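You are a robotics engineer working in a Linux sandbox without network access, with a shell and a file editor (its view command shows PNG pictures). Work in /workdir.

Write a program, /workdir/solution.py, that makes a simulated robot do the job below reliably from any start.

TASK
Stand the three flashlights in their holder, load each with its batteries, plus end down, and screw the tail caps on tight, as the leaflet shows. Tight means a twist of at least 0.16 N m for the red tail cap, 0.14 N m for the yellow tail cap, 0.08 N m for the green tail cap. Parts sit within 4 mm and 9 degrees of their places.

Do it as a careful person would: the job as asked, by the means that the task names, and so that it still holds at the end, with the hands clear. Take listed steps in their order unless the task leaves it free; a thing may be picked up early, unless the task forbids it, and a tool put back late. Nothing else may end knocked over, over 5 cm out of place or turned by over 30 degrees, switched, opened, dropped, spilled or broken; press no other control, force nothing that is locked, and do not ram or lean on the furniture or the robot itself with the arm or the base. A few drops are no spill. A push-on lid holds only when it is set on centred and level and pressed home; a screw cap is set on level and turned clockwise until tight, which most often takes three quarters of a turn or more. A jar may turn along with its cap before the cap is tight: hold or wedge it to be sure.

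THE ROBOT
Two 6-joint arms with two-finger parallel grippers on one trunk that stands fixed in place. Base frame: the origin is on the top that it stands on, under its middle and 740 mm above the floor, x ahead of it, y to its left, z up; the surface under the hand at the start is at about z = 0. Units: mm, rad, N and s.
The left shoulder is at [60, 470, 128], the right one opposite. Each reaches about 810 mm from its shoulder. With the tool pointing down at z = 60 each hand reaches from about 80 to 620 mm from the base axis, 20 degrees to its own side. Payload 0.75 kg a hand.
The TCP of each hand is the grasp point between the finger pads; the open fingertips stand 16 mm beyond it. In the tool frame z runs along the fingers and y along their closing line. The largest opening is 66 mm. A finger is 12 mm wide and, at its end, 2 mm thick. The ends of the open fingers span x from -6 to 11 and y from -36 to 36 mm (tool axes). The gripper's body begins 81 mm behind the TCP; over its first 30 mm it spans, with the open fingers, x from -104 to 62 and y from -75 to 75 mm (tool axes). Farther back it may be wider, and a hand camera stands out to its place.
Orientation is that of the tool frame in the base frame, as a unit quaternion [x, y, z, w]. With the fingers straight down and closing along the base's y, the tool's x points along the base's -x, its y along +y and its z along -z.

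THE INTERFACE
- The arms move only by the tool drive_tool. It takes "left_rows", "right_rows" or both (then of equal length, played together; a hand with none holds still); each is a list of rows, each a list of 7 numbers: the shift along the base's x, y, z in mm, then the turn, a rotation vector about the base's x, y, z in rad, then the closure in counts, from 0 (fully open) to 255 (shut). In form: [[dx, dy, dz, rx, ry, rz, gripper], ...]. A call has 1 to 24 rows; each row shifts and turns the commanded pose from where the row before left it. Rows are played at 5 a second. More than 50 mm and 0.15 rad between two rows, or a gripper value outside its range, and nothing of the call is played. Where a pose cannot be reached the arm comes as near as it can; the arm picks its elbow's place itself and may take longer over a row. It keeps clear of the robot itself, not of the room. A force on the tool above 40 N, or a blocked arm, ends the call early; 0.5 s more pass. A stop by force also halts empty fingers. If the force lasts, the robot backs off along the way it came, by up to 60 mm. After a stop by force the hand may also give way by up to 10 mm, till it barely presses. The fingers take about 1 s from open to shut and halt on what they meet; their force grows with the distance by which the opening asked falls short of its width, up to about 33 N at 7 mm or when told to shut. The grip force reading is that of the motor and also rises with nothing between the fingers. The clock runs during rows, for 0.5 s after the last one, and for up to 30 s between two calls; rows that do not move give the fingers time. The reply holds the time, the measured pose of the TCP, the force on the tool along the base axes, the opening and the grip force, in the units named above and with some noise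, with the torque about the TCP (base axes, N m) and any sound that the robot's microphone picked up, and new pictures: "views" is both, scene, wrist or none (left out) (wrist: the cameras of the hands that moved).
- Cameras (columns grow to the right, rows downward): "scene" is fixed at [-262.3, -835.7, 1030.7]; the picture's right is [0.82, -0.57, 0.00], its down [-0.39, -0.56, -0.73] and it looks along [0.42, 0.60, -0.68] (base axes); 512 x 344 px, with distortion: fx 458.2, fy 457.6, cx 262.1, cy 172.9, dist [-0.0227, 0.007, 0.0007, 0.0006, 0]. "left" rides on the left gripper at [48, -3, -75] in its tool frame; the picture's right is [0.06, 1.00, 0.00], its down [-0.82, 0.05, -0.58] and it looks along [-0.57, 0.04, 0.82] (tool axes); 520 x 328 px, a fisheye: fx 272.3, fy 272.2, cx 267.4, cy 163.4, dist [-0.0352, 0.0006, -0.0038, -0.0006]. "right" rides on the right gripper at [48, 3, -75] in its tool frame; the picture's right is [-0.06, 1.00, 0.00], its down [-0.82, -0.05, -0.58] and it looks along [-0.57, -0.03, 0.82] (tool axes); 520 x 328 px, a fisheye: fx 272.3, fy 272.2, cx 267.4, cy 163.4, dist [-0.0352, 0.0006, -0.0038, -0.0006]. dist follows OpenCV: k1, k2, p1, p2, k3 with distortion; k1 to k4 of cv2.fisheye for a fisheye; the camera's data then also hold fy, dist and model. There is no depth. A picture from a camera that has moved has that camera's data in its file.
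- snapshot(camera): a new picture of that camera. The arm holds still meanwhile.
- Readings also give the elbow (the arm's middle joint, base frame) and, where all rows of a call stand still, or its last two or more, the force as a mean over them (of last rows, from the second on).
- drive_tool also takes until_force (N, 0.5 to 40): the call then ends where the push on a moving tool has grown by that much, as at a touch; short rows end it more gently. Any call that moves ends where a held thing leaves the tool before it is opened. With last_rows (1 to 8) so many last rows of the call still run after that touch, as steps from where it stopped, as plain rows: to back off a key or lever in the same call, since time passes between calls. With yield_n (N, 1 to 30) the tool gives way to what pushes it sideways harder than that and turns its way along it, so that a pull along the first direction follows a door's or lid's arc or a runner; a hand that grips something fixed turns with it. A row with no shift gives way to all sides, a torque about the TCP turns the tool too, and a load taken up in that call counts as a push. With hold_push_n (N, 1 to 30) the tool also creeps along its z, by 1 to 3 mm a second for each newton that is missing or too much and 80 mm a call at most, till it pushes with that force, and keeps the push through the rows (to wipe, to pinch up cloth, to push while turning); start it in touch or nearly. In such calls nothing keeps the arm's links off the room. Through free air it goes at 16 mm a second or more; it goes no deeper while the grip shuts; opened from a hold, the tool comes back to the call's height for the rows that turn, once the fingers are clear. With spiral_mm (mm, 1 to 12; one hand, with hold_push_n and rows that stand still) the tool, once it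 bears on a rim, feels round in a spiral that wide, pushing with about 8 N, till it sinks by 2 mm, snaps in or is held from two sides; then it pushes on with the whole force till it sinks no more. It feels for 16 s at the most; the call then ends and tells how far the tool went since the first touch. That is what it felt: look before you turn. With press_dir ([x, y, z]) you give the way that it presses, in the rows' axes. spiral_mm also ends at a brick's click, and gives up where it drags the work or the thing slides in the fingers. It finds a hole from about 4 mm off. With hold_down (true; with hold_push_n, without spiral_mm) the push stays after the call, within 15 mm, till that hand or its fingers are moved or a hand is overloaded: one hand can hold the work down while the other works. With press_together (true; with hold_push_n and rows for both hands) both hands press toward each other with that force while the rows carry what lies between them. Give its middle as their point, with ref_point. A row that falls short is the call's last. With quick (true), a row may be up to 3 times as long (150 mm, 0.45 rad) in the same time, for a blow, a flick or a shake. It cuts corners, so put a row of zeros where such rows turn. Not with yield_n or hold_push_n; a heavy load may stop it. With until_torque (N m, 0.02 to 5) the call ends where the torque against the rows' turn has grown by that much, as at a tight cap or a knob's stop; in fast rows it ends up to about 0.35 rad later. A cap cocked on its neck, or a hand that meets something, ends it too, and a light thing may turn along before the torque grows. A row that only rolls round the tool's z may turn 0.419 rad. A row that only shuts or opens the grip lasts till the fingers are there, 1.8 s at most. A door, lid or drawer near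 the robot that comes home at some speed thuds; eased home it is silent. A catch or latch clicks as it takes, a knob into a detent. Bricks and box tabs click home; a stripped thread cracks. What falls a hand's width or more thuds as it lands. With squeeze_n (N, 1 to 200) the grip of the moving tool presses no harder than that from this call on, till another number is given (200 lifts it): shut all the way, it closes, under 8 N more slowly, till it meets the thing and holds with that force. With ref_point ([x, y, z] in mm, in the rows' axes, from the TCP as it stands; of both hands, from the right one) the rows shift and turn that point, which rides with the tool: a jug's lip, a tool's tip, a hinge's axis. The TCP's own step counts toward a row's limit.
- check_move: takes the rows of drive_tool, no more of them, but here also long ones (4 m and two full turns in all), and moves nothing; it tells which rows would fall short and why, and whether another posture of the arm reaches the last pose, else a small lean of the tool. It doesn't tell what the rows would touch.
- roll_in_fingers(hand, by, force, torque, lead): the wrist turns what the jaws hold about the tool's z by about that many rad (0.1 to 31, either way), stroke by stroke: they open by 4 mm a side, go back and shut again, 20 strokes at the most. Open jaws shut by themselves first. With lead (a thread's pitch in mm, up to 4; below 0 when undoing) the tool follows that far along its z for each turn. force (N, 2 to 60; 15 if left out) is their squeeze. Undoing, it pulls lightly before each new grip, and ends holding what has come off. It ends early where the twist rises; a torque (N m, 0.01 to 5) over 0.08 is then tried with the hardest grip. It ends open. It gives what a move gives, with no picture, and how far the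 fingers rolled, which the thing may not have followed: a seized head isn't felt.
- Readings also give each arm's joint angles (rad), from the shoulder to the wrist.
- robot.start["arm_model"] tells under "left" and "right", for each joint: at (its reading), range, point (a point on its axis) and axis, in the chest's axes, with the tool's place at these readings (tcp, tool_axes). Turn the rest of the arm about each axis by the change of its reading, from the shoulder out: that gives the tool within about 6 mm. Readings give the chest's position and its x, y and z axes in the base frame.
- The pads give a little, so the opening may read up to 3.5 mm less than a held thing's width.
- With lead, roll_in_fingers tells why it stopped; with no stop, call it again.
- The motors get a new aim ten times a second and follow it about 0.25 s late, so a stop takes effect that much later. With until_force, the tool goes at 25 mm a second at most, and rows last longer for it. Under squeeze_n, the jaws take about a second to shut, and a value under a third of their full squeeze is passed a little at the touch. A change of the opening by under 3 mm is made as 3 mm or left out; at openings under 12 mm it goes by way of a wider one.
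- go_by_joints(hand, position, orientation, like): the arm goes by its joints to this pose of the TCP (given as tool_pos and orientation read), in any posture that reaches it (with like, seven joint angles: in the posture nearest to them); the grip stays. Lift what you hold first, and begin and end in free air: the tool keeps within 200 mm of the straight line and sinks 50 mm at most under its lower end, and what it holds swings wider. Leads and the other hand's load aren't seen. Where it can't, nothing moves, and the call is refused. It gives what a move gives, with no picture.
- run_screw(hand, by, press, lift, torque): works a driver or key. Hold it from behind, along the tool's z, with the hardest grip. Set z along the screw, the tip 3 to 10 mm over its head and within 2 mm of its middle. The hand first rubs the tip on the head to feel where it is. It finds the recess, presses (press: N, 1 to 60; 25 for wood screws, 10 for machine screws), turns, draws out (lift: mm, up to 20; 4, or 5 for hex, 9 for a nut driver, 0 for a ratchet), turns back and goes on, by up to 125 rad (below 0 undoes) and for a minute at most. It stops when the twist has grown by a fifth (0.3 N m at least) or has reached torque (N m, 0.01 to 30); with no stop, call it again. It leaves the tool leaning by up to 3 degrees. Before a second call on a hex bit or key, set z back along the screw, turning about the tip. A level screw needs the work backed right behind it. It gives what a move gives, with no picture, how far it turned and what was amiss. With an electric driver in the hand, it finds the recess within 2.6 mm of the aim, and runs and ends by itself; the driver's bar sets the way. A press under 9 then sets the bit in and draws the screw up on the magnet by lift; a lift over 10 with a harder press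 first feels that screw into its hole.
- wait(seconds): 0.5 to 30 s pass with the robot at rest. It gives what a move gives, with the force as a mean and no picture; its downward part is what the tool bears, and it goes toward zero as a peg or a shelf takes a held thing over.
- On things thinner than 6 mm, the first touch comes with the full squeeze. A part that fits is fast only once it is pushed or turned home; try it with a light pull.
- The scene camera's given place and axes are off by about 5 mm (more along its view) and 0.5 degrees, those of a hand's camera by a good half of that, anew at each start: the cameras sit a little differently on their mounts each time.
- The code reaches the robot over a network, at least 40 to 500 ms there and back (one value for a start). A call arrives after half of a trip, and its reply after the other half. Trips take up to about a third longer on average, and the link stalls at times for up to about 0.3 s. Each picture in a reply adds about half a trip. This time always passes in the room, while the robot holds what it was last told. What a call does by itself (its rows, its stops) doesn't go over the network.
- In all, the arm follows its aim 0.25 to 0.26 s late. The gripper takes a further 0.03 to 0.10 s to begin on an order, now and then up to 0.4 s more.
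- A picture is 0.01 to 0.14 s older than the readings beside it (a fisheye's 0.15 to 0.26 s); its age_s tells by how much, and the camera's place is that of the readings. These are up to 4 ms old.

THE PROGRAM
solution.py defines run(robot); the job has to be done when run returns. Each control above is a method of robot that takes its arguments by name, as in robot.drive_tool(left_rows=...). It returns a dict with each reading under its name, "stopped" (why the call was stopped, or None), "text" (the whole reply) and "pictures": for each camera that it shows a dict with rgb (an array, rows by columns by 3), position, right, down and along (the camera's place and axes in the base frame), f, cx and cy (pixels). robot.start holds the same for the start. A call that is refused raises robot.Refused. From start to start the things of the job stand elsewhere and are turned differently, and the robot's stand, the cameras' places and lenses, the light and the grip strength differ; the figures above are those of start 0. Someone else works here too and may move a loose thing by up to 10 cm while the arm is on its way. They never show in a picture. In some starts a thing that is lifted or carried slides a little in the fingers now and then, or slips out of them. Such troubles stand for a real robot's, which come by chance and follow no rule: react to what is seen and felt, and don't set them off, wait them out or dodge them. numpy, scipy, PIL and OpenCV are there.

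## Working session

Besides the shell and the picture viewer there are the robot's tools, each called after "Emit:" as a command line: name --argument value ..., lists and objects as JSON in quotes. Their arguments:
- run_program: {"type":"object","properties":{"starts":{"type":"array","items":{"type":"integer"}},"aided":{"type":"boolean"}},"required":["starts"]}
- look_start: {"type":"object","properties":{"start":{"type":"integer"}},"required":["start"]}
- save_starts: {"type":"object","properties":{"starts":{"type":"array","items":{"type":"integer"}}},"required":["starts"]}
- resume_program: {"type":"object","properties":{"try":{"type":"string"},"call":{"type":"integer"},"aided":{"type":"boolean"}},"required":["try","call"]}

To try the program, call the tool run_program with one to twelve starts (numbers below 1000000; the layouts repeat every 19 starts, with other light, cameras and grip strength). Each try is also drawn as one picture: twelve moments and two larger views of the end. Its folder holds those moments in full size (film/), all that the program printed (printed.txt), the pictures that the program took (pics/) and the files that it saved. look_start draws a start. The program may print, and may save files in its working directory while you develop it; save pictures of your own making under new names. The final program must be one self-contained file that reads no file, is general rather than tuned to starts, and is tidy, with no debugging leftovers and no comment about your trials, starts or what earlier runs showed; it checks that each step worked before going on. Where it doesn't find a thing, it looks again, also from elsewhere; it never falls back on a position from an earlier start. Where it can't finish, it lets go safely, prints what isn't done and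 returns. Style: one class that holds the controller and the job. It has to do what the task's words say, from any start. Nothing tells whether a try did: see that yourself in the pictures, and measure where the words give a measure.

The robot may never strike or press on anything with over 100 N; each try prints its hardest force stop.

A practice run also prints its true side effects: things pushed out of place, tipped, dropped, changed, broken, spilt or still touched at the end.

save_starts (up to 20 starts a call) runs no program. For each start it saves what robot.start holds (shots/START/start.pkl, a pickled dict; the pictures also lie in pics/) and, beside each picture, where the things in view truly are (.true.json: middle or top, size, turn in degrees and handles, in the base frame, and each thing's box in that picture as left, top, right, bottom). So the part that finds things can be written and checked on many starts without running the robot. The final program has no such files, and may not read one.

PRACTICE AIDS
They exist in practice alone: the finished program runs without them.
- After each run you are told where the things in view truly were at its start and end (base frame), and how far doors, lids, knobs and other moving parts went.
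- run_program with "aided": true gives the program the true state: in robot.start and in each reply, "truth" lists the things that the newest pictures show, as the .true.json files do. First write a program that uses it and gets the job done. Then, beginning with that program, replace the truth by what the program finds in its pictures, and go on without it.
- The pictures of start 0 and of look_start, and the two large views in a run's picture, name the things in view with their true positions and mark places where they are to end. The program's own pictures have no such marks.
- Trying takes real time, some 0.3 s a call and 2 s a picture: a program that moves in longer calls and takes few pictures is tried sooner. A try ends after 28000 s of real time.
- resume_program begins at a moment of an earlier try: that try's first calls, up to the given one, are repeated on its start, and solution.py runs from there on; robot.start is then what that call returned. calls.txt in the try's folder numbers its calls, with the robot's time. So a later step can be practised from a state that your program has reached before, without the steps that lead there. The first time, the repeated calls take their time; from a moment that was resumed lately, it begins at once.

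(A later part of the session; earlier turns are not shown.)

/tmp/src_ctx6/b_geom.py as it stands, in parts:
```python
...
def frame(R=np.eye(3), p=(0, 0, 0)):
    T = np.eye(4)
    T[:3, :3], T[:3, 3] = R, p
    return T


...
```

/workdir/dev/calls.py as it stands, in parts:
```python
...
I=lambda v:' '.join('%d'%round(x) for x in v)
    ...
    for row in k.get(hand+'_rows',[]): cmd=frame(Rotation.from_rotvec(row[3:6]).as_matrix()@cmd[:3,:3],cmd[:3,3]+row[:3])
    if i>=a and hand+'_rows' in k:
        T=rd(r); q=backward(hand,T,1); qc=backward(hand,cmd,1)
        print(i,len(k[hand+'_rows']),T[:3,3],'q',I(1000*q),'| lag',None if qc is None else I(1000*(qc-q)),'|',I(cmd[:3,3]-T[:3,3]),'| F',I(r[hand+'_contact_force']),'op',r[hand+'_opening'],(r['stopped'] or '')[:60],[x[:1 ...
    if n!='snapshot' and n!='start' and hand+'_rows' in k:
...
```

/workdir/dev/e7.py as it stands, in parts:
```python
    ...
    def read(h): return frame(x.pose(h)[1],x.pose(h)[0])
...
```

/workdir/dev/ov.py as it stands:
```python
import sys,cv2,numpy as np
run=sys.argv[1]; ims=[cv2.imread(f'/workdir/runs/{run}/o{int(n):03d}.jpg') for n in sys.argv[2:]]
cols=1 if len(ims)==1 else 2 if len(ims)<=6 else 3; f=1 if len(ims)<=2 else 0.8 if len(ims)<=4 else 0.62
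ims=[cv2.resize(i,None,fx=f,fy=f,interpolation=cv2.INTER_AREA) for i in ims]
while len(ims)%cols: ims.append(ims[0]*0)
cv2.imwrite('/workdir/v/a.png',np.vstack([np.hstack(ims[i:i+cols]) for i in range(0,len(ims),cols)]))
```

Emit:
run_program --starts '[200,201,202,203,204,205,206,207,208,209,210,211]'

```text
start 200: the program ran to its end; ended at 1667 s after 817 calls; force stops 0; side effects: none; picture: runs/028_start200/film.png
truly, at the start (base frame, mm): flashlight holder middle [222.0, -60.0, 14.0], turned -2.0 degrees; red flashlight middle [459.0, -444.0, 84.0], turned 122.0 degrees; d cell middle [266.0, 142.0, 22.0], turned -78.0 degrees; d cell middle [278.0, 84.0, 22.0], turned -78.0 degrees; yellow flashlight middle [151.0, 97.0, 98.0], turned -178.0 degrees; c cell middle [245.0, -266.0, 18.0], turned -110.0 degrees; c cell middle [227.0, -315.0, 18.0], turned -110.0 degrees; c cell middle [210.0, -363.0, 18.0], turned -110.0 degrees; green flashlight middle [448.0, 213.0, 73.0], turned -22.0 degrees; penlight cell middle [248.0, 229.0, 12.0], turned -78.0 degrees; penlight cell middle [257.0, 190.0, 12.0], turned -78.0 degrees; red tail cap middle [380.0, 218.0, 12.0], turned -11.0 degrees; yellow tail cap middle [259.0, -160.0, 12.0], turned 83.0 degrees; green tail cap middle [329.0, -276.0, 12.0], turned 26.0 degrees; flashlight leaflet middle [543.0, -91.0, 133.0], turned -86.0 degrees; battery rest middle [265.0, 151.0, 4.0], turned -78.0 degrees
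truly, at the end (base frame, mm): flashlight holder middle [222.0, -60.0, 14.0], turned -2.0 degrees; red flashlight middle [137.0, -54.0, 94.0], turned 177.0 degrees; yellow flashlight middle [227.0, -56.0, 108.0], turned 176.0 degrees; green flashlight middle [310.0, -58.0, 83.0], turned -125.0 degrees; red tail cap middle [137.0, -54.0, 181.0], turned -58.0 degrees; yellow tail cap middle [227.0, -56.0, 209.0], turned -126.0 degrees; green tail cap middle [310.0, -58.0, 160.0], turned 10.0 degrees; door plate middle [315.0, 535.0, 50.0], turned 0.0 degrees; side plate middle [315.0, 485.0, 50.0], turned 0.0 degrees; short pot bar middle [315.0, 585.0, 25.0], turned 0.0 degrees; plate rest middle [315.0, 535.0, 11.0], turned -90.0 degrees; battery rest middle [227.0, -314.0, 4.0], turned -110.0 degrees; stove pan middle [315.0, 745.0, 11.0], turned -90.0 degrees
495 a cell is missing in the green flashlight
588 the AA cell 2 is nowhere to be seen
679 the AA cell 2 is nowhere to be seen
775 the AA cell 2 is nowhere to be seen
All three flashlights are loaded and their caps are tight.

start 201: the program ran to its end; ended at 1545 s after 815 calls; force stops 0; side effects: none; picture: runs/028_start201/film.png
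truly, at the start (base frame, mm): flashlight holder middle [308.0, 22.0, 14.0], turned -101.0 degrees; red flashlight middle [457.0, -121.0, 84.0], turned -1.0 degrees; d cell middle [259.0, 319.0, 22.0], turned -88.0 degrees; d cell middle [260.0, 260.0, 22.0], turned -88.0 degrees; yellow flashlight middle [425.0, 249.0, 98.0], turned 87.0 degrees; c cell middle [301.0, -178.0, 18.0], turned -97.0 degrees; c cell middle [294.0, -229.0, 18.0], turned -97.0 degrees; c cell middle [288.0, -280.0, 18.0], turned -97.0 degrees; green flashlight middle [149.0, 146.0, 73.0], turned -103.0 degrees; penlight cell middle [256.0, 408.0, 12.0], turned -88.0 degrees; penlight cell middle [257.0, 368.0, 12.0], turned -88.0 degrees; red tail cap middle [425.0, 177.0, 12.0], turned -90.0 degrees; yellow tail cap middle [167.0, -100.0, 12.0], turned 49.0 degrees; green tail cap middle [197.0, -376.0, 12.0], turned -135.0 degrees; battery rest middle [258.0, 329.0, 4.0], turned -88.0 degrees; flashlight leaflet middle [611.0, 16.0, 133.0], turned -91.0 degrees
truly, at the end (base frame, mm): flashlight holder middle [308.0, 22.0, 14.0], turned -101.0 degrees; red flashlight middle [328.0, 105.0, 94.0], turned 77.0 degrees; yellow flashlight middle [311.0, 17.0, 108.0], turned -163.0 degrees; green flashlight middle [295.0, -65.0, 83.0], turned -105.0 degrees; red tail cap middle [328.0, 105.0, 181.0], turned -66.0 degrees; yellow tail cap middle [311.0, 17.0, 209.0], turned 35.0 degrees; green tail cap middle [295.0, -65.0, 160.0], turned -87.0 degrees; side plate middle [315.0, 585.0, 50.0], turned 0.0 degrees; door plate middle [315.0, 635.0, 50.0], turned 0.0 degrees; plate rest middle [315.0, 635.0, 11.0], turned -90.0 degrees; battery rest middle [258.0, 330.0, 4.0], turned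 -88.0 degrees; battery rest middle [294.0, -228.0, 4.0], turned -97.0 degrees; steel cup middle [460.0, 712.0, 35.0], turned -70.0 degrees
451 the AA cell 1 does not go in
712 the C cell 1 does not go in
775 the right arm was stopped in row 12 (right hand): the held thing left the tool; the commanded pose is now the measured one
All three flashlights are loaded and their caps are tight.

start 202: the program ran to its end; ended at 1620 s after 728 calls; force stops 0; side effects: none; picture: runs/028_start202/film.png
truly, at the start (base frame, mm): flashlight holder middle [302.0, -15.0, 14.0], turned -87.0 degrees; red flashlight middle [191.0, -68.0, 84.0], turned 61.0 degrees; d cell middle [275.0, 276.0, 22.0], turned -87.0 degrees; d cell middle [279.0, 217.0, 22.0], turned -87.0 degrees; yellow flashlight middle [413.0, 29.0, 98.0], turned -86.0 degrees; c cell middle [172.0, -208.0, 18.0], turned -126.0 degrees; c cell middle [141.0, -250.0, 18.0], turned -126.0 degrees; c cell middle [111.0, -291.0, 18.0], turned -126.0 degrees; green flashlight middle [442.0, 297.0, 73.0], turned 41.0 degrees; penlight cell middle [270.0, 365.0, 12.0], turned -87.0 degrees; penlight cell middle [273.0, 325.0, 12.0], turned -87.0 degrees; red tail cap middle [415.0, 228.0, 12.0], turned -168.0 degrees; yellow tail cap middle [427.0, -341.0, 12.0], turned 27.0 degrees; green tail cap middle [468.0, -95.0, 12.0], turned 154.0 degrees; battery rest middle [275.0, 285.0, 4.0], turned -87.0 degrees; battery rest middle [142.0, -249.0, 4.0], turned -126.0 degrees
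truly, at the end (base frame, mm): flashlight holder middle [302.0, -15.0, 14.0], turned -87.0 degrees; red flashlight middle [302.0, 70.0, 94.0], turned 90.0 degrees; yellow flashlight middle [306.0, -20.0, 108.0], turned -30.0 degrees; green flashlight middle [310.0, -103.0, 83.0], turned -31.0 degrees; red tail cap middle [302.0, 70.0, 181.0], turned -175.0 degrees; yellow tail cap middle [306.0, -20.0, 209.0], turned 105.0 degrees; green tail cap middle [310.0, -103.0, 160.0], turned -176.0 degrees; side plate middle [315.0, 535.0, 50.0], turned 0.0 degrees; door plate middle [315.0, 585.0, 50.0], turned 0.0 degrees; plate rest middle [315.0, 585.0, 11.0], turned -90.0 degrees; battery rest middle [275.0, 285.0, 4.0], turned -87.0 degrees; steel cup middle [460.0, 662.0, 35.0], turned -70.0 degrees; battery rest middle [142.0, -249.0, 4.0], turned -126.0 degrees
626 the AA cell 2 does not go in
All three flashlights are loaded and their caps are tight.

start 203: the program ran to its end; ended at 1342 s after 708 calls; force stops 0; side effects: none; picture: runs/028_start203/film.png
truly, at the start (base frame, mm): flashlight holder middle [130.0, -137.0, 14.0], turned -166.0 degrees; red flashlight middle [384.0, -273.0, 84.0], turned 174.0 degrees; d cell middle [121.0, 151.0, 22.0], turned -104.0 degrees; d cell middle [106.0, 94.0, 22.0], turned -104.0 degrees; yellow flashlight middle [129.0, 3.0, 98.0], turned 20.0 degrees; c cell middle [250.0, -314.0, 18.0], turned -68.0 degrees; c cell middle [270.0, -362.0, 18.0], turned -68.0 degrees; c cell middle [290.0, -410.0, 18.0], turned -68.0 degrees; green flashlight middle [360.0, 293.0, 73.0], turned 58.0 degrees; penlight cell middle [142.0, 238.0, 12.0], turned -104.0 degrees; penlight cell middle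 [133.0, 199.0, 12.0], turned -104.0 degrees; red tail cap middle [301.0, 73.0, 12.0], turned 152.0 degrees; yellow tail cap middle [76.0, -318.0, 12.0], turned 18.0 degrees; green tail cap middle [308.0, -71.0, 12.0], turned -99.0 degrees; side plate middle [265.0, 485.0, 50.0], turned 0.0 degrees; door plate middle [265.0, 535.0, 50.0], turned 0.0 degrees
truly, at the end (base frame, mm): flashlight holder middle [130.0, -137.0, 14.0], turned -166.0 degrees; red flashlight middle [213.0, -121.0, 94.0], turned -168.0 degrees; yellow flashlight middle [126.0, -142.0, 108.0], turned 11.0 degrees; green flashlight middle [45.0, -162.0, 83.0], turned 71.0 degrees; red tail cap middle [214.0, -121.0, 181.0], turned 117.0 degrees; yellow tail cap middle [126.0, -142.0, 209.0], turned 0.0 degrees; green tail cap middle [45.0, -162.0, 160.0], turned -49.0 degrees; door plate middle [265.0, 535.0, 50.0], turned 0.0 degrees; side plate middle [265.0, 485.0, 50.0], turned 0.0 degrees; short pot bar middle [265.0, 585.0, 25.0], turned 0.0 degrees; plate rest middle [265.0, 535.0, 11.0], turned -90.0 degrees; steel cup middle [410.0, 612.0, 35.0], turned -70.0 degrees; battery rest middle [270.0, -362.0, 4.0], turned -68.0 degrees
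380 the AA cell 1 does not go in
All three flashlights are loaded and their caps are tight.

start 204: the program ran to its end; ended at 1451 s after 765 calls; force stops 0; side effects: none; picture: runs/028_start204/film.png
truly, at the start (base frame, mm): flashlight holder middle [335.0, -31.0, 14.0], turned -94.0 degrees; red flashlight middle [463.0, -207.0, 84.0], turned 173.0 degrees; d cell middle [308.0, 245.0, 22.0], turned -94.0 degrees; d cell middle [303.0, 186.0, 22.0], turned -94.0 degrees; yellow flashlight middle [144.0, -68.0, 98.0], turned 118.0 degrees; c cell middle [161.0, -193.0, 18.0], turned -113.0 degrees; c cell middle [141.0, -241.0, 18.0], turned -113.0 degrees; c cell middle [121.0, -288.0, 18.0], turned -113.0 degrees; green flashlight middle [218.0, 74.0, 73.0], turned -81.0 degrees; penlight cell middle [314.0, 334.0, 12.0], turned -94.0 degrees; penlight cell middle [311.0, 294.0, 12.0], turned -94.0 degrees; red tail cap middle [448.0, -95.0, 12.0], turned -85.0 degrees; yellow tail cap middle [343.0, -257.0, 12.0], turned 40.0 degrees; green tail cap middle [453.0, -370.0, 12.0], turned -171.0 degrees; battery rest middle [308.0, 254.0, 4.0], turned -94.0 degrees; battery rest middle [141.0, -240.0, 4.0], turned -113.0 degrees
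truly, at the end (base frame, mm): flashlight holder middle [335.0, -31.0, 14.0], turned -94.0 degrees; red flashlight middle [345.0, 53.0, 94.0], turned -156.0 degrees; yellow flashlight middle [239.0, -21.0, 37.0], turned -166.0 degrees; green flashlight middle [333.0, -119.0, 83.0], turned -157.0 degrees; red tail cap middle [345.0, 53.0, 181.0], turned -53.0 degrees; yellow tail cap middle [139.0, -11.0, 22.0], turned 91.0 degrees; green tail cap middle [333.0, -119.0, 160.0], turned -68.0 degrees; side plate middle [315.0, 535.0, 50.0], turned 0.0 degrees; door plate middle [315.0, 585.0, 50.0], turned 0.0 degrees; plate rest middle [315.0, 585.0, 11.0], turned -90.0 degrees; steel cup middle [460.0, 662.0, 35.0], turned -70.0 degrees; battery rest middle [308.0, 255.0, 4.0], turned -94.0 degrees; battery rest middle [140.0, -242.0, 4.0], turned -113.0 degrees
1356 the yellow tail cap does not stand upright
1387 the yellow tail cap is not seen where it was expected
1397 the yellow tail cap is not seen where it was expected
1403 the yellow tail cap is not seen where it was expected
1409 the yellow tail cap is not seen where it was expected
1415 the yellow tail cap is not seen where it was expected
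1421 the yellow tail cap is not seen where it was expected
1427 the yellow tail cap is not seen where it was expected
1433 the yellow tail cap is not seen where it was expected
1439 the yellow tail cap is not seen where it was expected
Not done: yellow tail cap

start 205: the program ran to its end; ended at 1421 s after 745 calls; force stops 0; side effects: none; picture: runs/028_start205/film.png
truly, at the start (base frame, mm): flashlight holder middle [151.0, -232.0, 14.0], turned -130.0 degrees; red flashlight middle [463.0, -331.0, 84.0], turned -169.0 degrees; d cell middle [256.0, 52.0, 22.0], turned -114.0 degrees; d cell middle [232.0, -2.0, 22.0], turned -114.0 degrees; yellow flashlight middle [450.0, 52.0, 98.0], turned -56.0 degrees; c cell middle [296.0, -463.0, 18.0], turned -91.0 degrees; c cell middle [296.0, -515.0, 18.0], turned -91.0 degrees; c cell middle [295.0, -566.0, 18.0], turned -91.0 degrees; green flashlight middle [384.0, 166.0, 73.0], turned -145.0 degrees; penlight cell middle [293.0, 133.0, 12.0], turned -114.0 degrees; penlight cell middle [276.0, 97.0, 12.0], turned -114.0 degrees; red tail cap middle [430.0, -242.0, 12.0], turned -139.0 degrees; yellow tail cap middle [370.0, -396.0, 12.0], turned -168.0 degrees; green tail cap middle [215.0, -593.0, 12.0], turned 57.0 degrees; battery rest middle [260.0, 60.0, 4.0], turned -114.0 degrees; battery rest middle [296.0, -514.0, 4.0], turned -91.0 degrees
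truly, at the end (base frame, mm): flashlight holder middle [151.0, -232.0, 14.0], turned -130.0 degrees; red flashlight middle [209.0, -170.0, 94.0], turned -132.0 degrees; yellow flashlight middle [151.0, -238.0, 108.0], turned -133.0 degrees; green flashlight middle [97.0, -302.0, 83.0], turned 106.0 degrees; red tail cap middle [209.0, -170.0, 181.0], turned 36.0 degrees; yellow tail cap middle [151.0, -238.0, 209.0], turned -117.0 degrees; green tail cap middle [97.0, -302.0, 160.0], turned 178.0 degrees; door plate middle [315.0, 385.0, 50.0], turned 0.0 degrees; short pot bar middle [315.0, 435.0, 25.0], turned 0.0 degrees; side plate middle [315.0, 335.0, 50.0], turned 0.0 degrees; battery rest middle [295.0, -514.0, 4.0], turned -91.0 degrees; plate rest middle [315.0, 385.0, 11.0], turned -90.0 degrees; stove pan middle [315.0, 595.0, 11.0], turned -90.0 degrees; steel cup middle [460.0, 462.0, 35.0], turned -70.0 degrees; flame ring middle [450.0, 595.0, 8.0], turned 90.0 degrees; long pot bar middle [315.0, 755.0, 25.0], turned 0.0 degrees
All three flashlights are loaded and their caps are tight.

start 206: the program ran to its end; ended at 1586 s after 754 calls; force stops 0; side effects: none; picture: runs/028_start206/film.png
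truly, at the start (base frame, mm): flashlight holder middle [188.0, -21.0, 14.0], turned -66.0 degrees; red flashlight middle [154.0, -220.0, 84.0], turned 64.0 degrees; d cell middle [192.0, 260.0, 22.0], turned -108.0 degrees; d cell middle [173.0, 204.0, 22.0], turned -108.0 degrees; yellow flashlight middle [464.0, 184.0, 98.0], turned 64.0 degrees; c cell middle [269.0, -244.0, 18.0], turned -82.0 degrees; c cell middle [276.0, -295.0, 18.0], turned -82.0 degrees; c cell middle [283.0, -346.0, 18.0], turned -82.0 degrees; green flashlight middle [399.0, 296.0, 73.0], turned 75.0 degrees; penlight cell middle [219.0, 345.0, 12.0], turned -108.0 degrees; penlight cell middle [207.0, 307.0, 12.0], turned -108.0 degrees; red tail cap middle [367.0, -98.0, 12.0], turned -147.0 degrees; yellow tail cap middle [428.0, -207.0, 12.0], turned 130.0 degrees; green tail cap middle [347.0, -1.0, 12.0], turned -156.0 degrees; flashlight leaflet middle [603.0, -111.0, 133.0], turned -82.0 degrees; battery rest middle [276.0, -294.0, 4.0], turned -82.0 degrees
truly, at the end (base frame, mm): flashlight holder middle [188.0, -21.0, 14.0], turned -66.0 degrees; red flashlight middle [157.0, 58.0, 94.0], turned -128.0 degrees; yellow flashlight middle [194.0, -24.0, 108.0], turned -129.0 degrees; green flashlight middle [227.0, -100.0, 83.0], turned -10.0 degrees; red tail cap middle [157.0, 58.0, 181.0], turned -88.0 degrees; yellow tail cap middle [194.0, -24.0, 209.0], turned 167.0 degrees; green tail cap middle [227.0, -100.0, 160.0], turned -119.0 degrees; side plate middle [315.0, 535.0, 50.0], turned 0.0 degrees; door plate middle [315.0, 585.0, 50.0], turned 0.0 degrees; plate rest middle [315.0, 585.0, 11.0], turned -90.0 degrees; battery rest middle [276.0, -294.0, 4.0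], turned -82.0 degrees; steel cup middle [460.0, 662.0, 35.0], turned -70.0 degrees
274 the red flashlight does not go in
466 the AA cell 1 does not go in
489 the green flashlight is not seen where it was expected
502 the green flashlight is not seen where it was expected
512 the green flashlight is not seen where it was expected
All three flashlights are loaded and their caps are tight.

start 207: the program ran to its end; ended at 1353 s after 682 calls; force stops 0; side effects: none; picture: runs/028_start207/film.png
truly, at the start (base frame, mm): flashlight holder middle [201.0, 10.0, 14.0], turned 4.0 degrees; red flashlight middle [467.0, -349.0, 84.0], turned 1.0 degrees; d cell middle [262.0, 243.0, 22.0], turned -90.0 degrees; d cell middle [261.0, 183.0, 22.0], turned -90.0 degrees; yellow flashlight middle [357.0, 177.0, 98.0], turned -59.0 degrees; c cell middle [239.0, -104.0, 18.0], turned -83.0 degrees; c cell middle [245.0, -156.0, 18.0], turned -83.0 degrees; c cell middle [251.0, -207.0, 18.0], turned -83.0 degrees; green flashlight middle [23.0, 164.0, 73.0], turned -67.0 degrees; penlight cell middle [262.0, 332.0, 12.0], turned -90.0 degrees; penlight cell middle [262.0, 292.0, 12.0], turned -90.0 degrees; red tail cap middle [346.0, -123.0, 12.0], turned -63.0 degrees; yellow tail cap middle [206.0, -396.0, 12.0], turned 85.0 degrees; green tail cap middle [379.0, -193.0, 12.0], turned -166.0 degrees; battery rest middle [245.0, -155.0, 4.0], turned -83.0 degrees; battery rest middle [262.0, 252.0, 4.0], turned -90.0 degrees
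truly, at the end (base frame, mm): flashlight holder middle [201.0, 10.0, 14.0], turned 4.0 degrees; red flashlight middle [116.0, 8.0, 94.0], turned 62.0 degrees; yellow flashlight middle [205.0, 14.0, 108.0], turned -58.0 degrees; green flashlight middle [288.0, 20.0, 83.0], turned -60.0 degrees; red tail cap middle [116.0, 8.0, 181.0], turned -70.0 degrees; yellow tail cap middle [205.0, 14.0, 209.0], turned -18.0 degrees; green tail cap middle [288.0, 20.0, 160.0], turned -107.0 degrees; side plate middle [265.0, 535.0, 50.0], turned 0.0 degrees; door plate middle [265.0, 585.0, 50.0], turned 0.0 degrees; short pot bar middle [265.0, 635.0, 25.0], turned 0.0 degrees; plate rest middle [265.0, 585.0, 11.0], turned -90.0 degrees; steel cup middle [410.0, 662.0, 35.0], turned -70.0 degrees; battery rest middle [261.0, 252.0, 4.0], turned -90.0 degrees
687 the yellow flashlight is not seen where it was expected
All three flashlights are loaded and their caps are tight.

start 208: the program ran to its end; ended at 1732 s after 868 calls; force stops 0; side effects: none; picture: runs/028_start208/film.png
truly, at the start (base frame, mm): flashlight holder middle [300.0, 25.0, 14.0], turned -90.0 degrees; red flashlight middle [169.0, 7.0, 84.0], turned -12.0 degrees; d cell middle [137.0, 160.0, 22.0], turned -103.0 degrees; d cell middle [124.0, 102.0, 22.0], turned -103.0 degrees; yellow flashlight middle [433.0, 461.0, 98.0], turned 173.0 degrees; c cell middle [245.0, -174.0, 18.0], turned -59.0 degrees; c cell middle [272.0, -219.0, 18.0], turned -59.0 degrees; c cell middle [298.0, -263.0, 18.0], turned -59.0 degrees; green flashlight middle [420.0, 310.0, 73.0], turned 136.0 degrees; penlight cell middle [156.0, 247.0, 12.0], turned -103.0 degrees; penlight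 cell middle [148.0, 208.0, 12.0], turned -103.0 degrees; red tail cap middle [414.0, 27.0, 12.0], turned -26.0 degrees; yellow tail cap middle [451.0, -139.0, 12.0], turned 159.0 degrees; green tail cap middle [142.0, -97.0, 12.0], turned 64.0 degrees; battery rest middle [271.0, -218.0, 4.0], turned -59.0 degrees; battery rest middle [139.0, 169.0, 4.0], turned -103.0 degrees
truly, at the end (base frame, mm): flashlight holder middle [300.0, 25.0, 14.0], turned -90.0 degrees; red flashlight middle [304.0, 110.0, 94.0], turned 28.0 degrees; yellow flashlight middle [304.0, 20.0, 108.0], turned -33.0 degrees; green flashlight middle [304.0, -63.0, 83.0], turned 27.0 degrees; red tail cap middle [304.0, 110.0, 181.0], turned -37.0 degrees; yellow tail cap middle [304.0, 20.0, 209.0], turned 155.0 degrees; green tail cap middle [304.0, -63.0, 160.0], turned 61.0 degrees; side plate middle [315.0, 585.0, 50.0], turned 0.0 degrees; door plate middle [315.0, 635.0, 50.0], turned 0.0 degrees; plate rest middle [315.0, 635.0, 11.0], turned -90.0 degrees; steel cup middle [460.0, 712.0, 35.0], turned -70.0 degrees; battery rest middle [271.0, -218.0, 4.0], turned -60.0 degrees
528 the D cell 2 has its plus end the other way
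820 a cell is missing in the yellow flashlight
906 the C cell 3 is nowhere to be seen
982 the C cell 3 is nowhere to be seen
1062 the C cell 3 is nowhere to be seen
1068 the yellow flashlight is not seen where it was expected
1470 the right arm was stopped in row 8 (right hand): the held thing left the tool; the commanded pose is now the measured one
All three flashlights are loaded and their caps are tight.

start 209: the program ran to its end; ended at 1491 s after 794 calls; force stops 0; side effects: none; picture: runs/028_start209/film.png
truly, at the start (base frame, mm): flashlight holder middle [309.0, -76.0, 14.0], turned -87.0 degrees; red flashlight middle [181.0, -400.0, 84.0], turned -123.0 degrees; d cell middle [256.0, 227.0, 22.0], turned -116.0 degrees; d cell middle [230.0, 174.0, 22.0], turned -116.0 degrees; yellow flashlight middle [142.0, -18.0, 98.0], turned 9.0 degrees; c cell middle [141.0, -162.0, 18.0], turned -94.0 degrees; c cell middle [138.0, -213.0, 18.0], turned -94.0 degrees; c cell middle [134.0, -265.0, 18.0], turned -94.0 degrees; green flashlight middle [201.0, 92.0, 73.0], turned 47.0 degrees; penlight cell middle [294.0, 307.0, 12.0], turned -116.0 degrees; penlight cell middle [277.0, 271.0, 12.0], turned -116.0 degrees; red tail cap middle [414.0, 241.0, 12.0], turned 117.0 degrees; yellow tail cap middle [320.0, -360.0, 12.0], turned -141.0 degrees; green tail cap middle [461.0, -121.0, 12.0], turned -170.0 degrees; battery rest middle [260.0, 235.0, 4.0], turned -116.0 degrees; flashlight leaflet middle [628.0, -12.0, 133.0], turned -97.0 degrees
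truly, at the end (base frame, mm): flashlight holder middle [309.0, -76.0, 14.0], turned -87.0 degrees; red flashlight middle [309.0, 10.0, 94.0], turned 30.0 degrees; yellow flashlight middle [313.0, -80.0, 108.0], turned 30.0 degrees; green flashlight middle [317.0, -163.0, 83.0], turned -31.0 degrees; red tail cap middle [309.0, 10.0, 181.0], turned 15.0 degrees; yellow tail cap middle [313.0, -80.0, 209.0], turned -51.0 degrees; green tail cap middle [317.0, -163.0, 160.0], turned -95.0 degrees; door plate middle [315.0, 535.0, 50.0], turned 0.0 degrees; side plate middle [315.0, 485.0, 50.0], turned 0.0 degrees; short pot bar middle [315.0, 585.0, 25.0], turned 0.0 degrees; plate rest middle [315.0, 535.0, 11.0], turned -90.0 degrees; steel cup middle [460.0, 612.0, 35.0], turned -70.0 degrees; battery rest middle [260.0, 236.0, 4.0], turned -116.0 degrees; stove pan middle [315.0, 745.0, 11.0], turned -90.0 degrees
516 the AA cell 2 does not go in
532 the left arm can't reach that far
All three flashlights are loaded and their caps are tight.

start 210: the program ran to its end; ended at 1361 s after 698 calls; force stops 0; side effects: none; picture: runs/028_start210/film.png
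truly, at the start (base frame, mm): flashlight holder middle [284.0, 40.0, 14.0], turned -83.0 degrees; red flashlight middle [456.0, -201.0, 84.0], turned -179.0 degrees; d cell middle [284.0, 328.0, 22.0], turned -64.0 degrees; d cell middle [310.0, 275.0, 22.0], turned -64.0 degrees; yellow flashlight middle [423.0, 164.0, 98.0], turned 126.0 degrees; c cell middle [263.0, -170.0, 18.0], turned -95.0 degrees; c cell middle [258.0, -221.0, 18.0], turned -95.0 degrees; c cell middle [254.0, -273.0, 18.0], turned -95.0 degrees; green flashlight middle [414.0, 51.0, 73.0], turned -150.0 degrees; penlight cell middle [245.0, 408.0, 12.0], turned -64.0 degrees; penlight cell middle [262.0, 373.0, 12.0], turned -64.0 degrees; red tail cap middle [145.0, -1.0, 12.0], turned -11.0 degrees; yellow tail cap middle [148.0, -163.0, 12.0], turned 155.0 degrees; green tail cap middle [435.0, -285.0, 12.0], turned -81.0 degrees; battery rest middle [258.0, -221.0, 4.0], turned -95.0 degrees; battery rest middle [280.0, 337.0, 4.0], turned -64.0 degrees
truly, at the end (base frame, mm): flashlight holder middle [284.0, 40.0, 14.0], turned -83.0 degrees; red flashlight middle [277.0, 125.0, 94.0], turned -85.0 degrees; yellow flashlight middle [289.0, 35.0, 108.0], turned -145.0 degrees; green flashlight middle [300.0, -47.0, 83.0], turned -146.0 degrees; red tail cap middle [277.0, 125.0, 181.0], turned -43.0 degrees; yellow tail cap middle [289.0, 35.0, 209.0], turned -179.0 degrees; green tail cap middle [300.0, -47.0, 160.0], turned -58.0 degrees; side plate middle [315.0, 585.0, 50.0], turned 0.0 degrees; door plate middle [315.0, 635.0, 50.0], turned 0.0 degrees; plate rest middle [315.0, 635.0, 11.0], turned -90.0 degrees; battery rest middle [280.0, 337.0, 4.0], turned -64.0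 degrees; steel cup middle [460.0, 712.0, 35.0], turned -70.0 degrees; battery rest middle [258.0, -221.0, 4.0], turned -95.0 degrees
All three flashlights are loaded and their caps are tight.

start 211: the program ran to its end; ended at 1845 s after 861 calls; force stops 0; side effects: none; picture: runs/028_start211/film.png
truly, at the start (base frame, mm): flashlight holder middle [310.0, -28.0, 14.0], turned -89.0 degrees; red flashlight middle [446.0, -83.0, 84.0], turned -178.0 degrees; d cell middle [268.0, 211.0, 22.0], turned -88.0 degrees; d cell middle [270.0, 152.0, 22.0], turned -88.0 degrees; yellow flashlight middle [459.0, 238.0, 98.0], turned -127.0 degrees; c cell middle [166.0, -231.0, 18.0], turned -113.0 degrees; c cell middle [146.0, -278.0, 18.0], turned -113.0 degrees; c cell middle [126.0, -326.0, 18.0], turned -113.0 degrees; green flashlight middle [446.0, 73.0, 73.0], turned -131.0 degrees; penlight cell middle [265.0, 300.0, 12.0], turned -88.0 degrees; penlight cell middle [266.0, 261.0, 12.0], turned -88.0 degrees; red tail cap middle [99.0, 232.0, 12.0], turned 48.0 degrees; yellow tail cap middle [192.0, -31.0, 12.0], turned 40.0 degrees; green tail cap middle [418.0, -298.0, 12.0], turned 36.0 degrees; battery rest middle [268.0, 221.0, 4.0], turned -88.0 degrees; battery rest middle [146.0, -278.0, 4.0], turned -113.0 degrees
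truly, at the end (base frame, mm): flashlight holder middle [310.0, -28.0, 14.0], turned -89.0 degrees; red flashlight middle [313.0, 57.0, 94.0], turned -89.0 degrees; d cell middle [338.0, 116.0, 17.0], turned 68.0 degrees; yellow flashlight middle [314.0, -33.0, 108.0], turned 28.0 degrees; green flashlight middle [315.0, -116.0, 83.0], turned 147.0 degrees; red tail cap middle [99.0, 232.0, 12.0], turned 48.0 degrees; yellow tail cap middle [314.0, -33.0, 209.0], turned 29.0 degrees; green tail cap middle [315.0, -116.0, 160.0], turned 108.0 degrees; side plate middle [315.0, 535.0, 50.0], turned 0.0 degrees; door plate middle [315.0, 585.0, 50.0], turned 0.0 degrees; plate rest middle [315.0, 585.0, 11.0], turned -90.0 degrees; steel cup middle [460.0, 662.0, 35.0], turned -70.0 degrees; battery rest middle [145.0, -281.0, 4.0], turned -113.0 degrees; battery rest middle [267.0, 223.0, 4.0], turned -88.0 degrees
592 the left arm was stopped in row 7 (left hand): the held thing left the tool; the commanded pose is now the measured one
784 the left arm was stopped in row 9 (left hand): the held thing left the tool; the commanded pose is now the measured one
872 the D cell 2 is nowhere to be seen
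960 no way was found to handle the D cell 2
968 no way was found to handle the D cell 2
974 no way was found to handle the D cell 2
981 no way was found to handle the D cell 2
988 no way was found to handle the D cell 2
995 no way was found to handle the D cell 2
1002 no way was found to handle the D cell 2
1008 no way was found to handle the D cell 2
1015 no way was found to handle the D cell 2
1022 no way was found to handle the D cell 2
1029 no way was found to handle the D cell 2
1036 no way was found to handle the D cell 2
1042 no way was found to handle the D cell 2
1196 the right arm was stopped in row 7 (right hand): the held thing left the tool; the commanded pose is now the measured one
1282 the C cell 3 is nowhere to be seen
Not done: red tail cap, D cell 2
```

```bash
cd /workdir; grep -A200 "^PICK yellow tail cap" runs/028_start204/notes.txt | cut -d'#' -f1 | cut -c1-230 | sed -n 13,48p
```

```text
 205 c640 l tip [-0.8 0.5 7.9] sd [0.2 0.2 0.3] lean [0.2 0.1] yl0.63/1 yl+0.62/1 yc0.84/0 <  
 206 c642 r tip [-0.6 -0.1 -4.7] sd [0.2 0.3 0.5] lean [-0.2 -0. ] yl0.97/0 yc0.97/0 < g0.5,2.5  
 207 c643 l tip [-0.6 -0.1 -4.7] sd [0.2 0.2 0.3] lean [-0.3 -0. ] yl0.78/2 yc0.94/0 <  
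   TRUE stroke 0.00 None None None F [5.4, 8.8, 4.5] op 40.0 TW 
 208 c646 r in tool [ 9.1 -0.6 21.1] op 57.2 yc0.95/1 < rlx  
 209 c650 r in tool [-0.2 -1.5 10.5] op 57.2 yc0.88/1 < g1.3,-2.3 t0.9,-1.9  
 210 c652 r in tool [ 0.7 0.3 10.3] op 57.2 yc0.99/6 <  
   TRUE regrip 0.00 None None None F [7.2, 12.8, 3.8] op 39.0 TW 
   TRUE stroke 5.60 None None None F [2.7, 3.7, -3.4] op 39.0 TW  2.798/0.000/0.09
 211 c663 r in tool [ 2.5 -3.4 9.2] op 56.9 yc0.89/1 < g0.8,4.3 rlx  
 212 c666 r in tool [ 0.3 -0.3 11.9] op 56.9 yc0.80/1 < t2.7,3.3 t0.5,0.8  
   TRUE regrip 5.60 None None None F [8.2, 12.9, 8.7] op 39.8 TW 
   TRUE stroke 11.19 None None None F [-0.2, -0.9, -5.1] op 39.3 TW  2.799/0.001/0.04
 213 c677 r in tool [ 0.9 -0.1 19. ] op 57.2 yc0.79/2 < g0.8,4.8 rlx  
 214 c679 r in tool [-0. 0.5 12.5] op 57.2 yc0.84/2 < g0.6,0.7  
   TRUE regrip 11.19 None None None F [7.6, 12.7, 8.2] op 40.0 TW 
   TRUE stroke 16.77 None None None F [7.0, 11.3, 5.6] op 40.0 TW  2.798/-0.002/0.04
 215 c690 r in tool [ 1. 0.2 14.8] op 57.2 yc0.89/2 < g0.4,4.8 rlx  
   TRUE regrip 16.77 None None None F [7.3, 11.1, 8.1] op 39.5 TW 
  STOP 694 drive_tool stopped in row 5 (right hand): the torque grew by the amount asked; the commanded pose is now the measured one | []
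   TRUE bound 18.95 None None None F [3.8, 4.0, 0.4] op 39.0 TW 
   TRUE tight True 18.99 None None None F [4.3, 5.4, 4.5] op 39.0 TW  -0.623/0.015/0.00 -0.598/0.010/0.07 -0.592/0.023/0.11 -0.583/0.035/0.40 -0.580/0.032/0.38 -0.580/0.032/0.38
 216 c708 r in tool [ 7.2 0.9 67.3] op 65.0 yc0.15/1 yc+0.65/37 < g1.6,4.5 rlx g0.3,3.4  
REFIT yellow tail cap True
MISHAP the yellow tail cap does not stand upright
  STOP 713 go_by_joints None | []
 217 c715 r in tool [17.7 0.8 61.4] op 65.0 yc0.69/11 < rlx rlx g4.1,10.8  
 218 c716 r in tool [17.9 0.6 61.3] op 65.0 yc0.80/5 <  
 219 c719 r in tool [11.2 0.9 33.2] op 65.0 yc0.78/2 < g1.1,-5.0 g0.8,2.2  
   TRUE stroke 18.99 None None None F [5.7, 6.5, 13.0] op 40.3 TW 
 220 c727 r in tool [13.8 2.1 38.1] op 57.5 yc0.31/36 yc+0.51/50 < g0.2,-2.4 t0.7,-1.5 t0.4,-0.2 g2.8,21.9 rlx  
REFIT yellow tail cap False
MISHAP the yellow tail cap is not seen where it was expected
  STOP 730 drive_tool None | ['heard: thud']
 221 c733 r in tool [ 32.8 0.2 104.1] op 65.3 yc0.00/0 yc+0.14/2 < rlx rlx g1.2,-0.3  
REFIT yellow tail cap False
```

```bash
cd /workdir; python - <<'E'
s=open('dev/calls.py').read()
s=s.replace("    if i>=a and hand","    if n=='go_by_joints' and k['hand']==hand: cmd=frame(Rotation.from_quat(k['orientation']).as_matrix(),k['position'])\n    if i>=a and hand")
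s=s.replace("'op',r[hand+'_opening']","'M',I(100*np.array(r[hand+'_moment'])),'op',r[hand+'_opening']")
open('dev/calls.py','w').write(s)
E
python dev/calls.py 028_start204 right 688 730 | cut -c1-190; python dev/ov.py 028_start204 215 216 217 219 220 221
```

```text
688 21 [345.4 -37.8 216.1] q 1020 662 614 -88 1868 -63 | lag 0 -33 52 1 -43 -11 | 0 0 2 | F -2 -4 -2 M 10 -9 -1 op 57.2  
689 20 [345.7 -36.6 209.7] q 1021 660 639 -89 1847 -2793 | lag -2 -32 26 3 -22 -13 | 0 -2 9 | F 4 5 3 M -17 9 1 op 57.2  
691 2 [345.5 -37.3 210.1] q 1021 662 636 -91 1853 -2800 | lag -2 -33 30 5 -28 -6 | 0 -1 8 | F -5 -8 -3 M 11 -24 -2 op 39.5  
692 7 [345.9 -37.3 209.6] q 1021 638 681 -92 1815 -2802 | lag -3 -39 32 5 -25 -5 | -1 -2 10 | F 7 11 8 M -25 4 -6 op 39.5  
693 19 [345.  -38.6 210.4] q 1022 635 682 -93 1821 -950 | lag -4 -37 34 7 -33 11 | 0 -1 9 | F -5 -10 -4 M 18 -8 23 op 39.0  
694 19 [344.8 -38.9 210. ] q 1022 633 688 -93 1818 -629 | lag -4 -35 30 7 -32 1558 | 0 -1 9 | F 4 4 0 M -18 15 -6 op 39.0 stopped in row 5 (right hand): the torque grew by the amount 
695 1 [344.8 -38.7 210. ] q 1022 634 686 -93 1820 -623 | lag 0 -1 3 0 -1 14 | 0 0 0 | F -4 -7 1 M 5 -19 2 op 39.0  
696 3 [344.8 -38.7 210. ] q 1022 637 681 -93 1824 -623 | lag 0 -4 7 0 -5 15 | 0 0 0 | F -3 -6 0 M 6 -22 2 op 39.0  
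697 1 [344.9 -38.7 210.1] q 1022 633 687 -94 1818 -599 | lag 0 -1 2 0 0 10 | 0 0 0 | F -5 -7 -1 M 19 -6 7 op 39.0  
698 3 [344.8 -38.6 210.1] q 1022 634 686 -94 1819 -598 | lag 0 -1 2 0 -1 10 | 0 0 0 | F -4 -7 -1 M 16 -4 8 op 39.0  
699 1 [344.7 -38.5 210.1] q 1022 637 680 -93 1824 -592 | lag -1 -4 8 0 -5 23 | 0 0 0 | F -6 -11 -4 M 17 -29 12 op 39.0  
700 3 [344.7 -38.6 210.2] q 1022 637 681 -93 1824 -592 | lag 0 -4 8 0 -5 23 | 0 0 0 | F -5 -10 -3 M 14 -27 13 op 39.0  
701 1 [344.8 -38.  210. ] q 1023 635 684 -94 1818 -584 | lag -1 -3 5 1 0 35 | 0 -1 0 | F 5 7 5 M -25 29 39 op 39.0  
702 3 [344.8 -37.7 209.9] q 1023 637 682 -94 1819 -583 | lag -2 -4 7 1 -1 35 | 0 -1 0 | F 5 6 6 M -26 24 37 op 39.0  
703 3 [344.8 -37.6 209.9] q 1023 634 686 -92 1815 -580 | lag -1 -2 3 -1 3 32 | 0 -1 0 | F 5 6 5 M -20 23 36 op 39.0  
704 3 [344.8 -37.5 209.9] q 1024 635 684 -94 1816 -580 | lag -2 -3 5 1 2 32 | 0 -1 0 | F 4 5 4 M -20 22 36 op 39.0  
705 2 [344.9 -36.9 209.9] q 1024 635 684 -93 1814 -588 | lag 0 -26 10 2 -8 4 | -1 -2 11 | F 6 10 1 M -30 17 -5 op 39.3  
706 2 [344.5 -36.2 209.1] q 1024 633 691 -89 1806 -591 | lag 0 -24 3 -2 0 7 | -1 -2 11 | F 6 12 2 M -19 12 -6 op 65.0  
707 10 [344.1 -35.1 262.3] q 1025 685 407 -93 1963 -596 | lag -2 -31 60 2 -33 12 | 0 -2 0 | F -5 -7 -5 M 17 -15 -1 op 65.0  
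710 2 [344.  -34.9 261.8] q 1024 676 427 -89 1950 -594 | lag 0 -37 37 1 -18 10 | -2 -3 9 | F 2 2 -1 M 9 -8 6 op 65.0  
711 10 [341.5 -37.9 316.7] q 1025 559 455 -85 1867 -593 | lag -1 -52 53 -2 -28 8 | -2 -6 11 | F 6 9 4 M -16 16 -1 op 65.0  
712 10 [356.4 -34.9 275.1] q 1015 512 693 -112 1697 4 | lag -8 -37 28 12 -18 11 | -1 -5 11 | F -1 -2 -4 M 13 -7 7 op 65.0  
714 1 [356.1 -35.3 274.7] q 1015 510 697 -111 1696 4 | lag -1 -31 -7 -3 -2 0 | -1 -4 19 | F -2 -3 -4 M 13 -7 -1 op 65.0  
717 10 [357.3 -34.8 238.8] q 1014 467 893 -113 1553 9 | lag 4 -43 0 -8 -6 0 | -3 -3 23 | F 8 12 5 M -12 17 3 op 65.0  
718 5 [357.  -35.4 246.1] q 1017 457 887 -121 1554 6 | lag 5 -41 -8 -7 0 3 | -4 -3 24 | F 3 3 0 M 4 0 0 op 65.0  
720 8 [355.8 -35.4 232.7] q 1023 443 955 -132 1504 14 | lag 2 -44 0 1 -6 0 | -3 -3 23 | F 7 11 5 M -10 16 -7 op 65.0  
721 5 [355.4 -35.2 233.6] q 1024 442 954 -133 1505 15 | lag 1 -47 1 1 -9 -1 | -3 -3 25 | F 4 5 0 M 3 -9 4 op 65.0  
722 5 [355.7 -35.7 234.9] q 1024 439 956 -135 1502 13 | lag 1 -46 -1 0 -9 2 | -2 -3 25 | F 6 7 1 M -10 17 1 op 65.0  
723 2 [355.  -35.7 234.7] q 1024 437 958 -132 1502 14 | lag 1 -45 -3 -3 -9 2 | -2 -3 25 | F 4 8 0 M -13 2 0 op 40.0  
724 14 [347.6 -38.6 233.2] q 1028 348 1117 -120 1364 17 | lag 1 -11 11 17 -2 9 | -4 0 2 | F 6 6 13 M -42 -25 4 op 40.3  
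725 2 [347.4 -38.1 233.1] q 1027 347 1117 -116 1361 16 | lag 1 -27 -5 -2 -4 2 | -1 -1 16 | F 2 2 1 M -17 11 1 op 40.3  
726 2 [347.4 -37.9 233.2] q 1027 348 1116 -116 1362 14 | lag 1 -28 -3 -3 -5 4 | -1 -1 16 | F 3 4 1 M -12 8 -3 op 57.5  
729 2 [346.9 -37.7 233.3] q 1029 346 1119 -118 1359 18 | lag 0 -27 -4 2 -7 1 | -1 -1 16 | F 2 1 -1 M -13 15 -6 op 57.5  
730 10 [346.3 -37.1 278.2] q 1030 379 917 -112 1521 10 | lag 0 1 -25 -2 11 4 | 1 0 8 | F -6 -8 -6 M 10 -16 -5 op 57.2  ['heard: thud']
```

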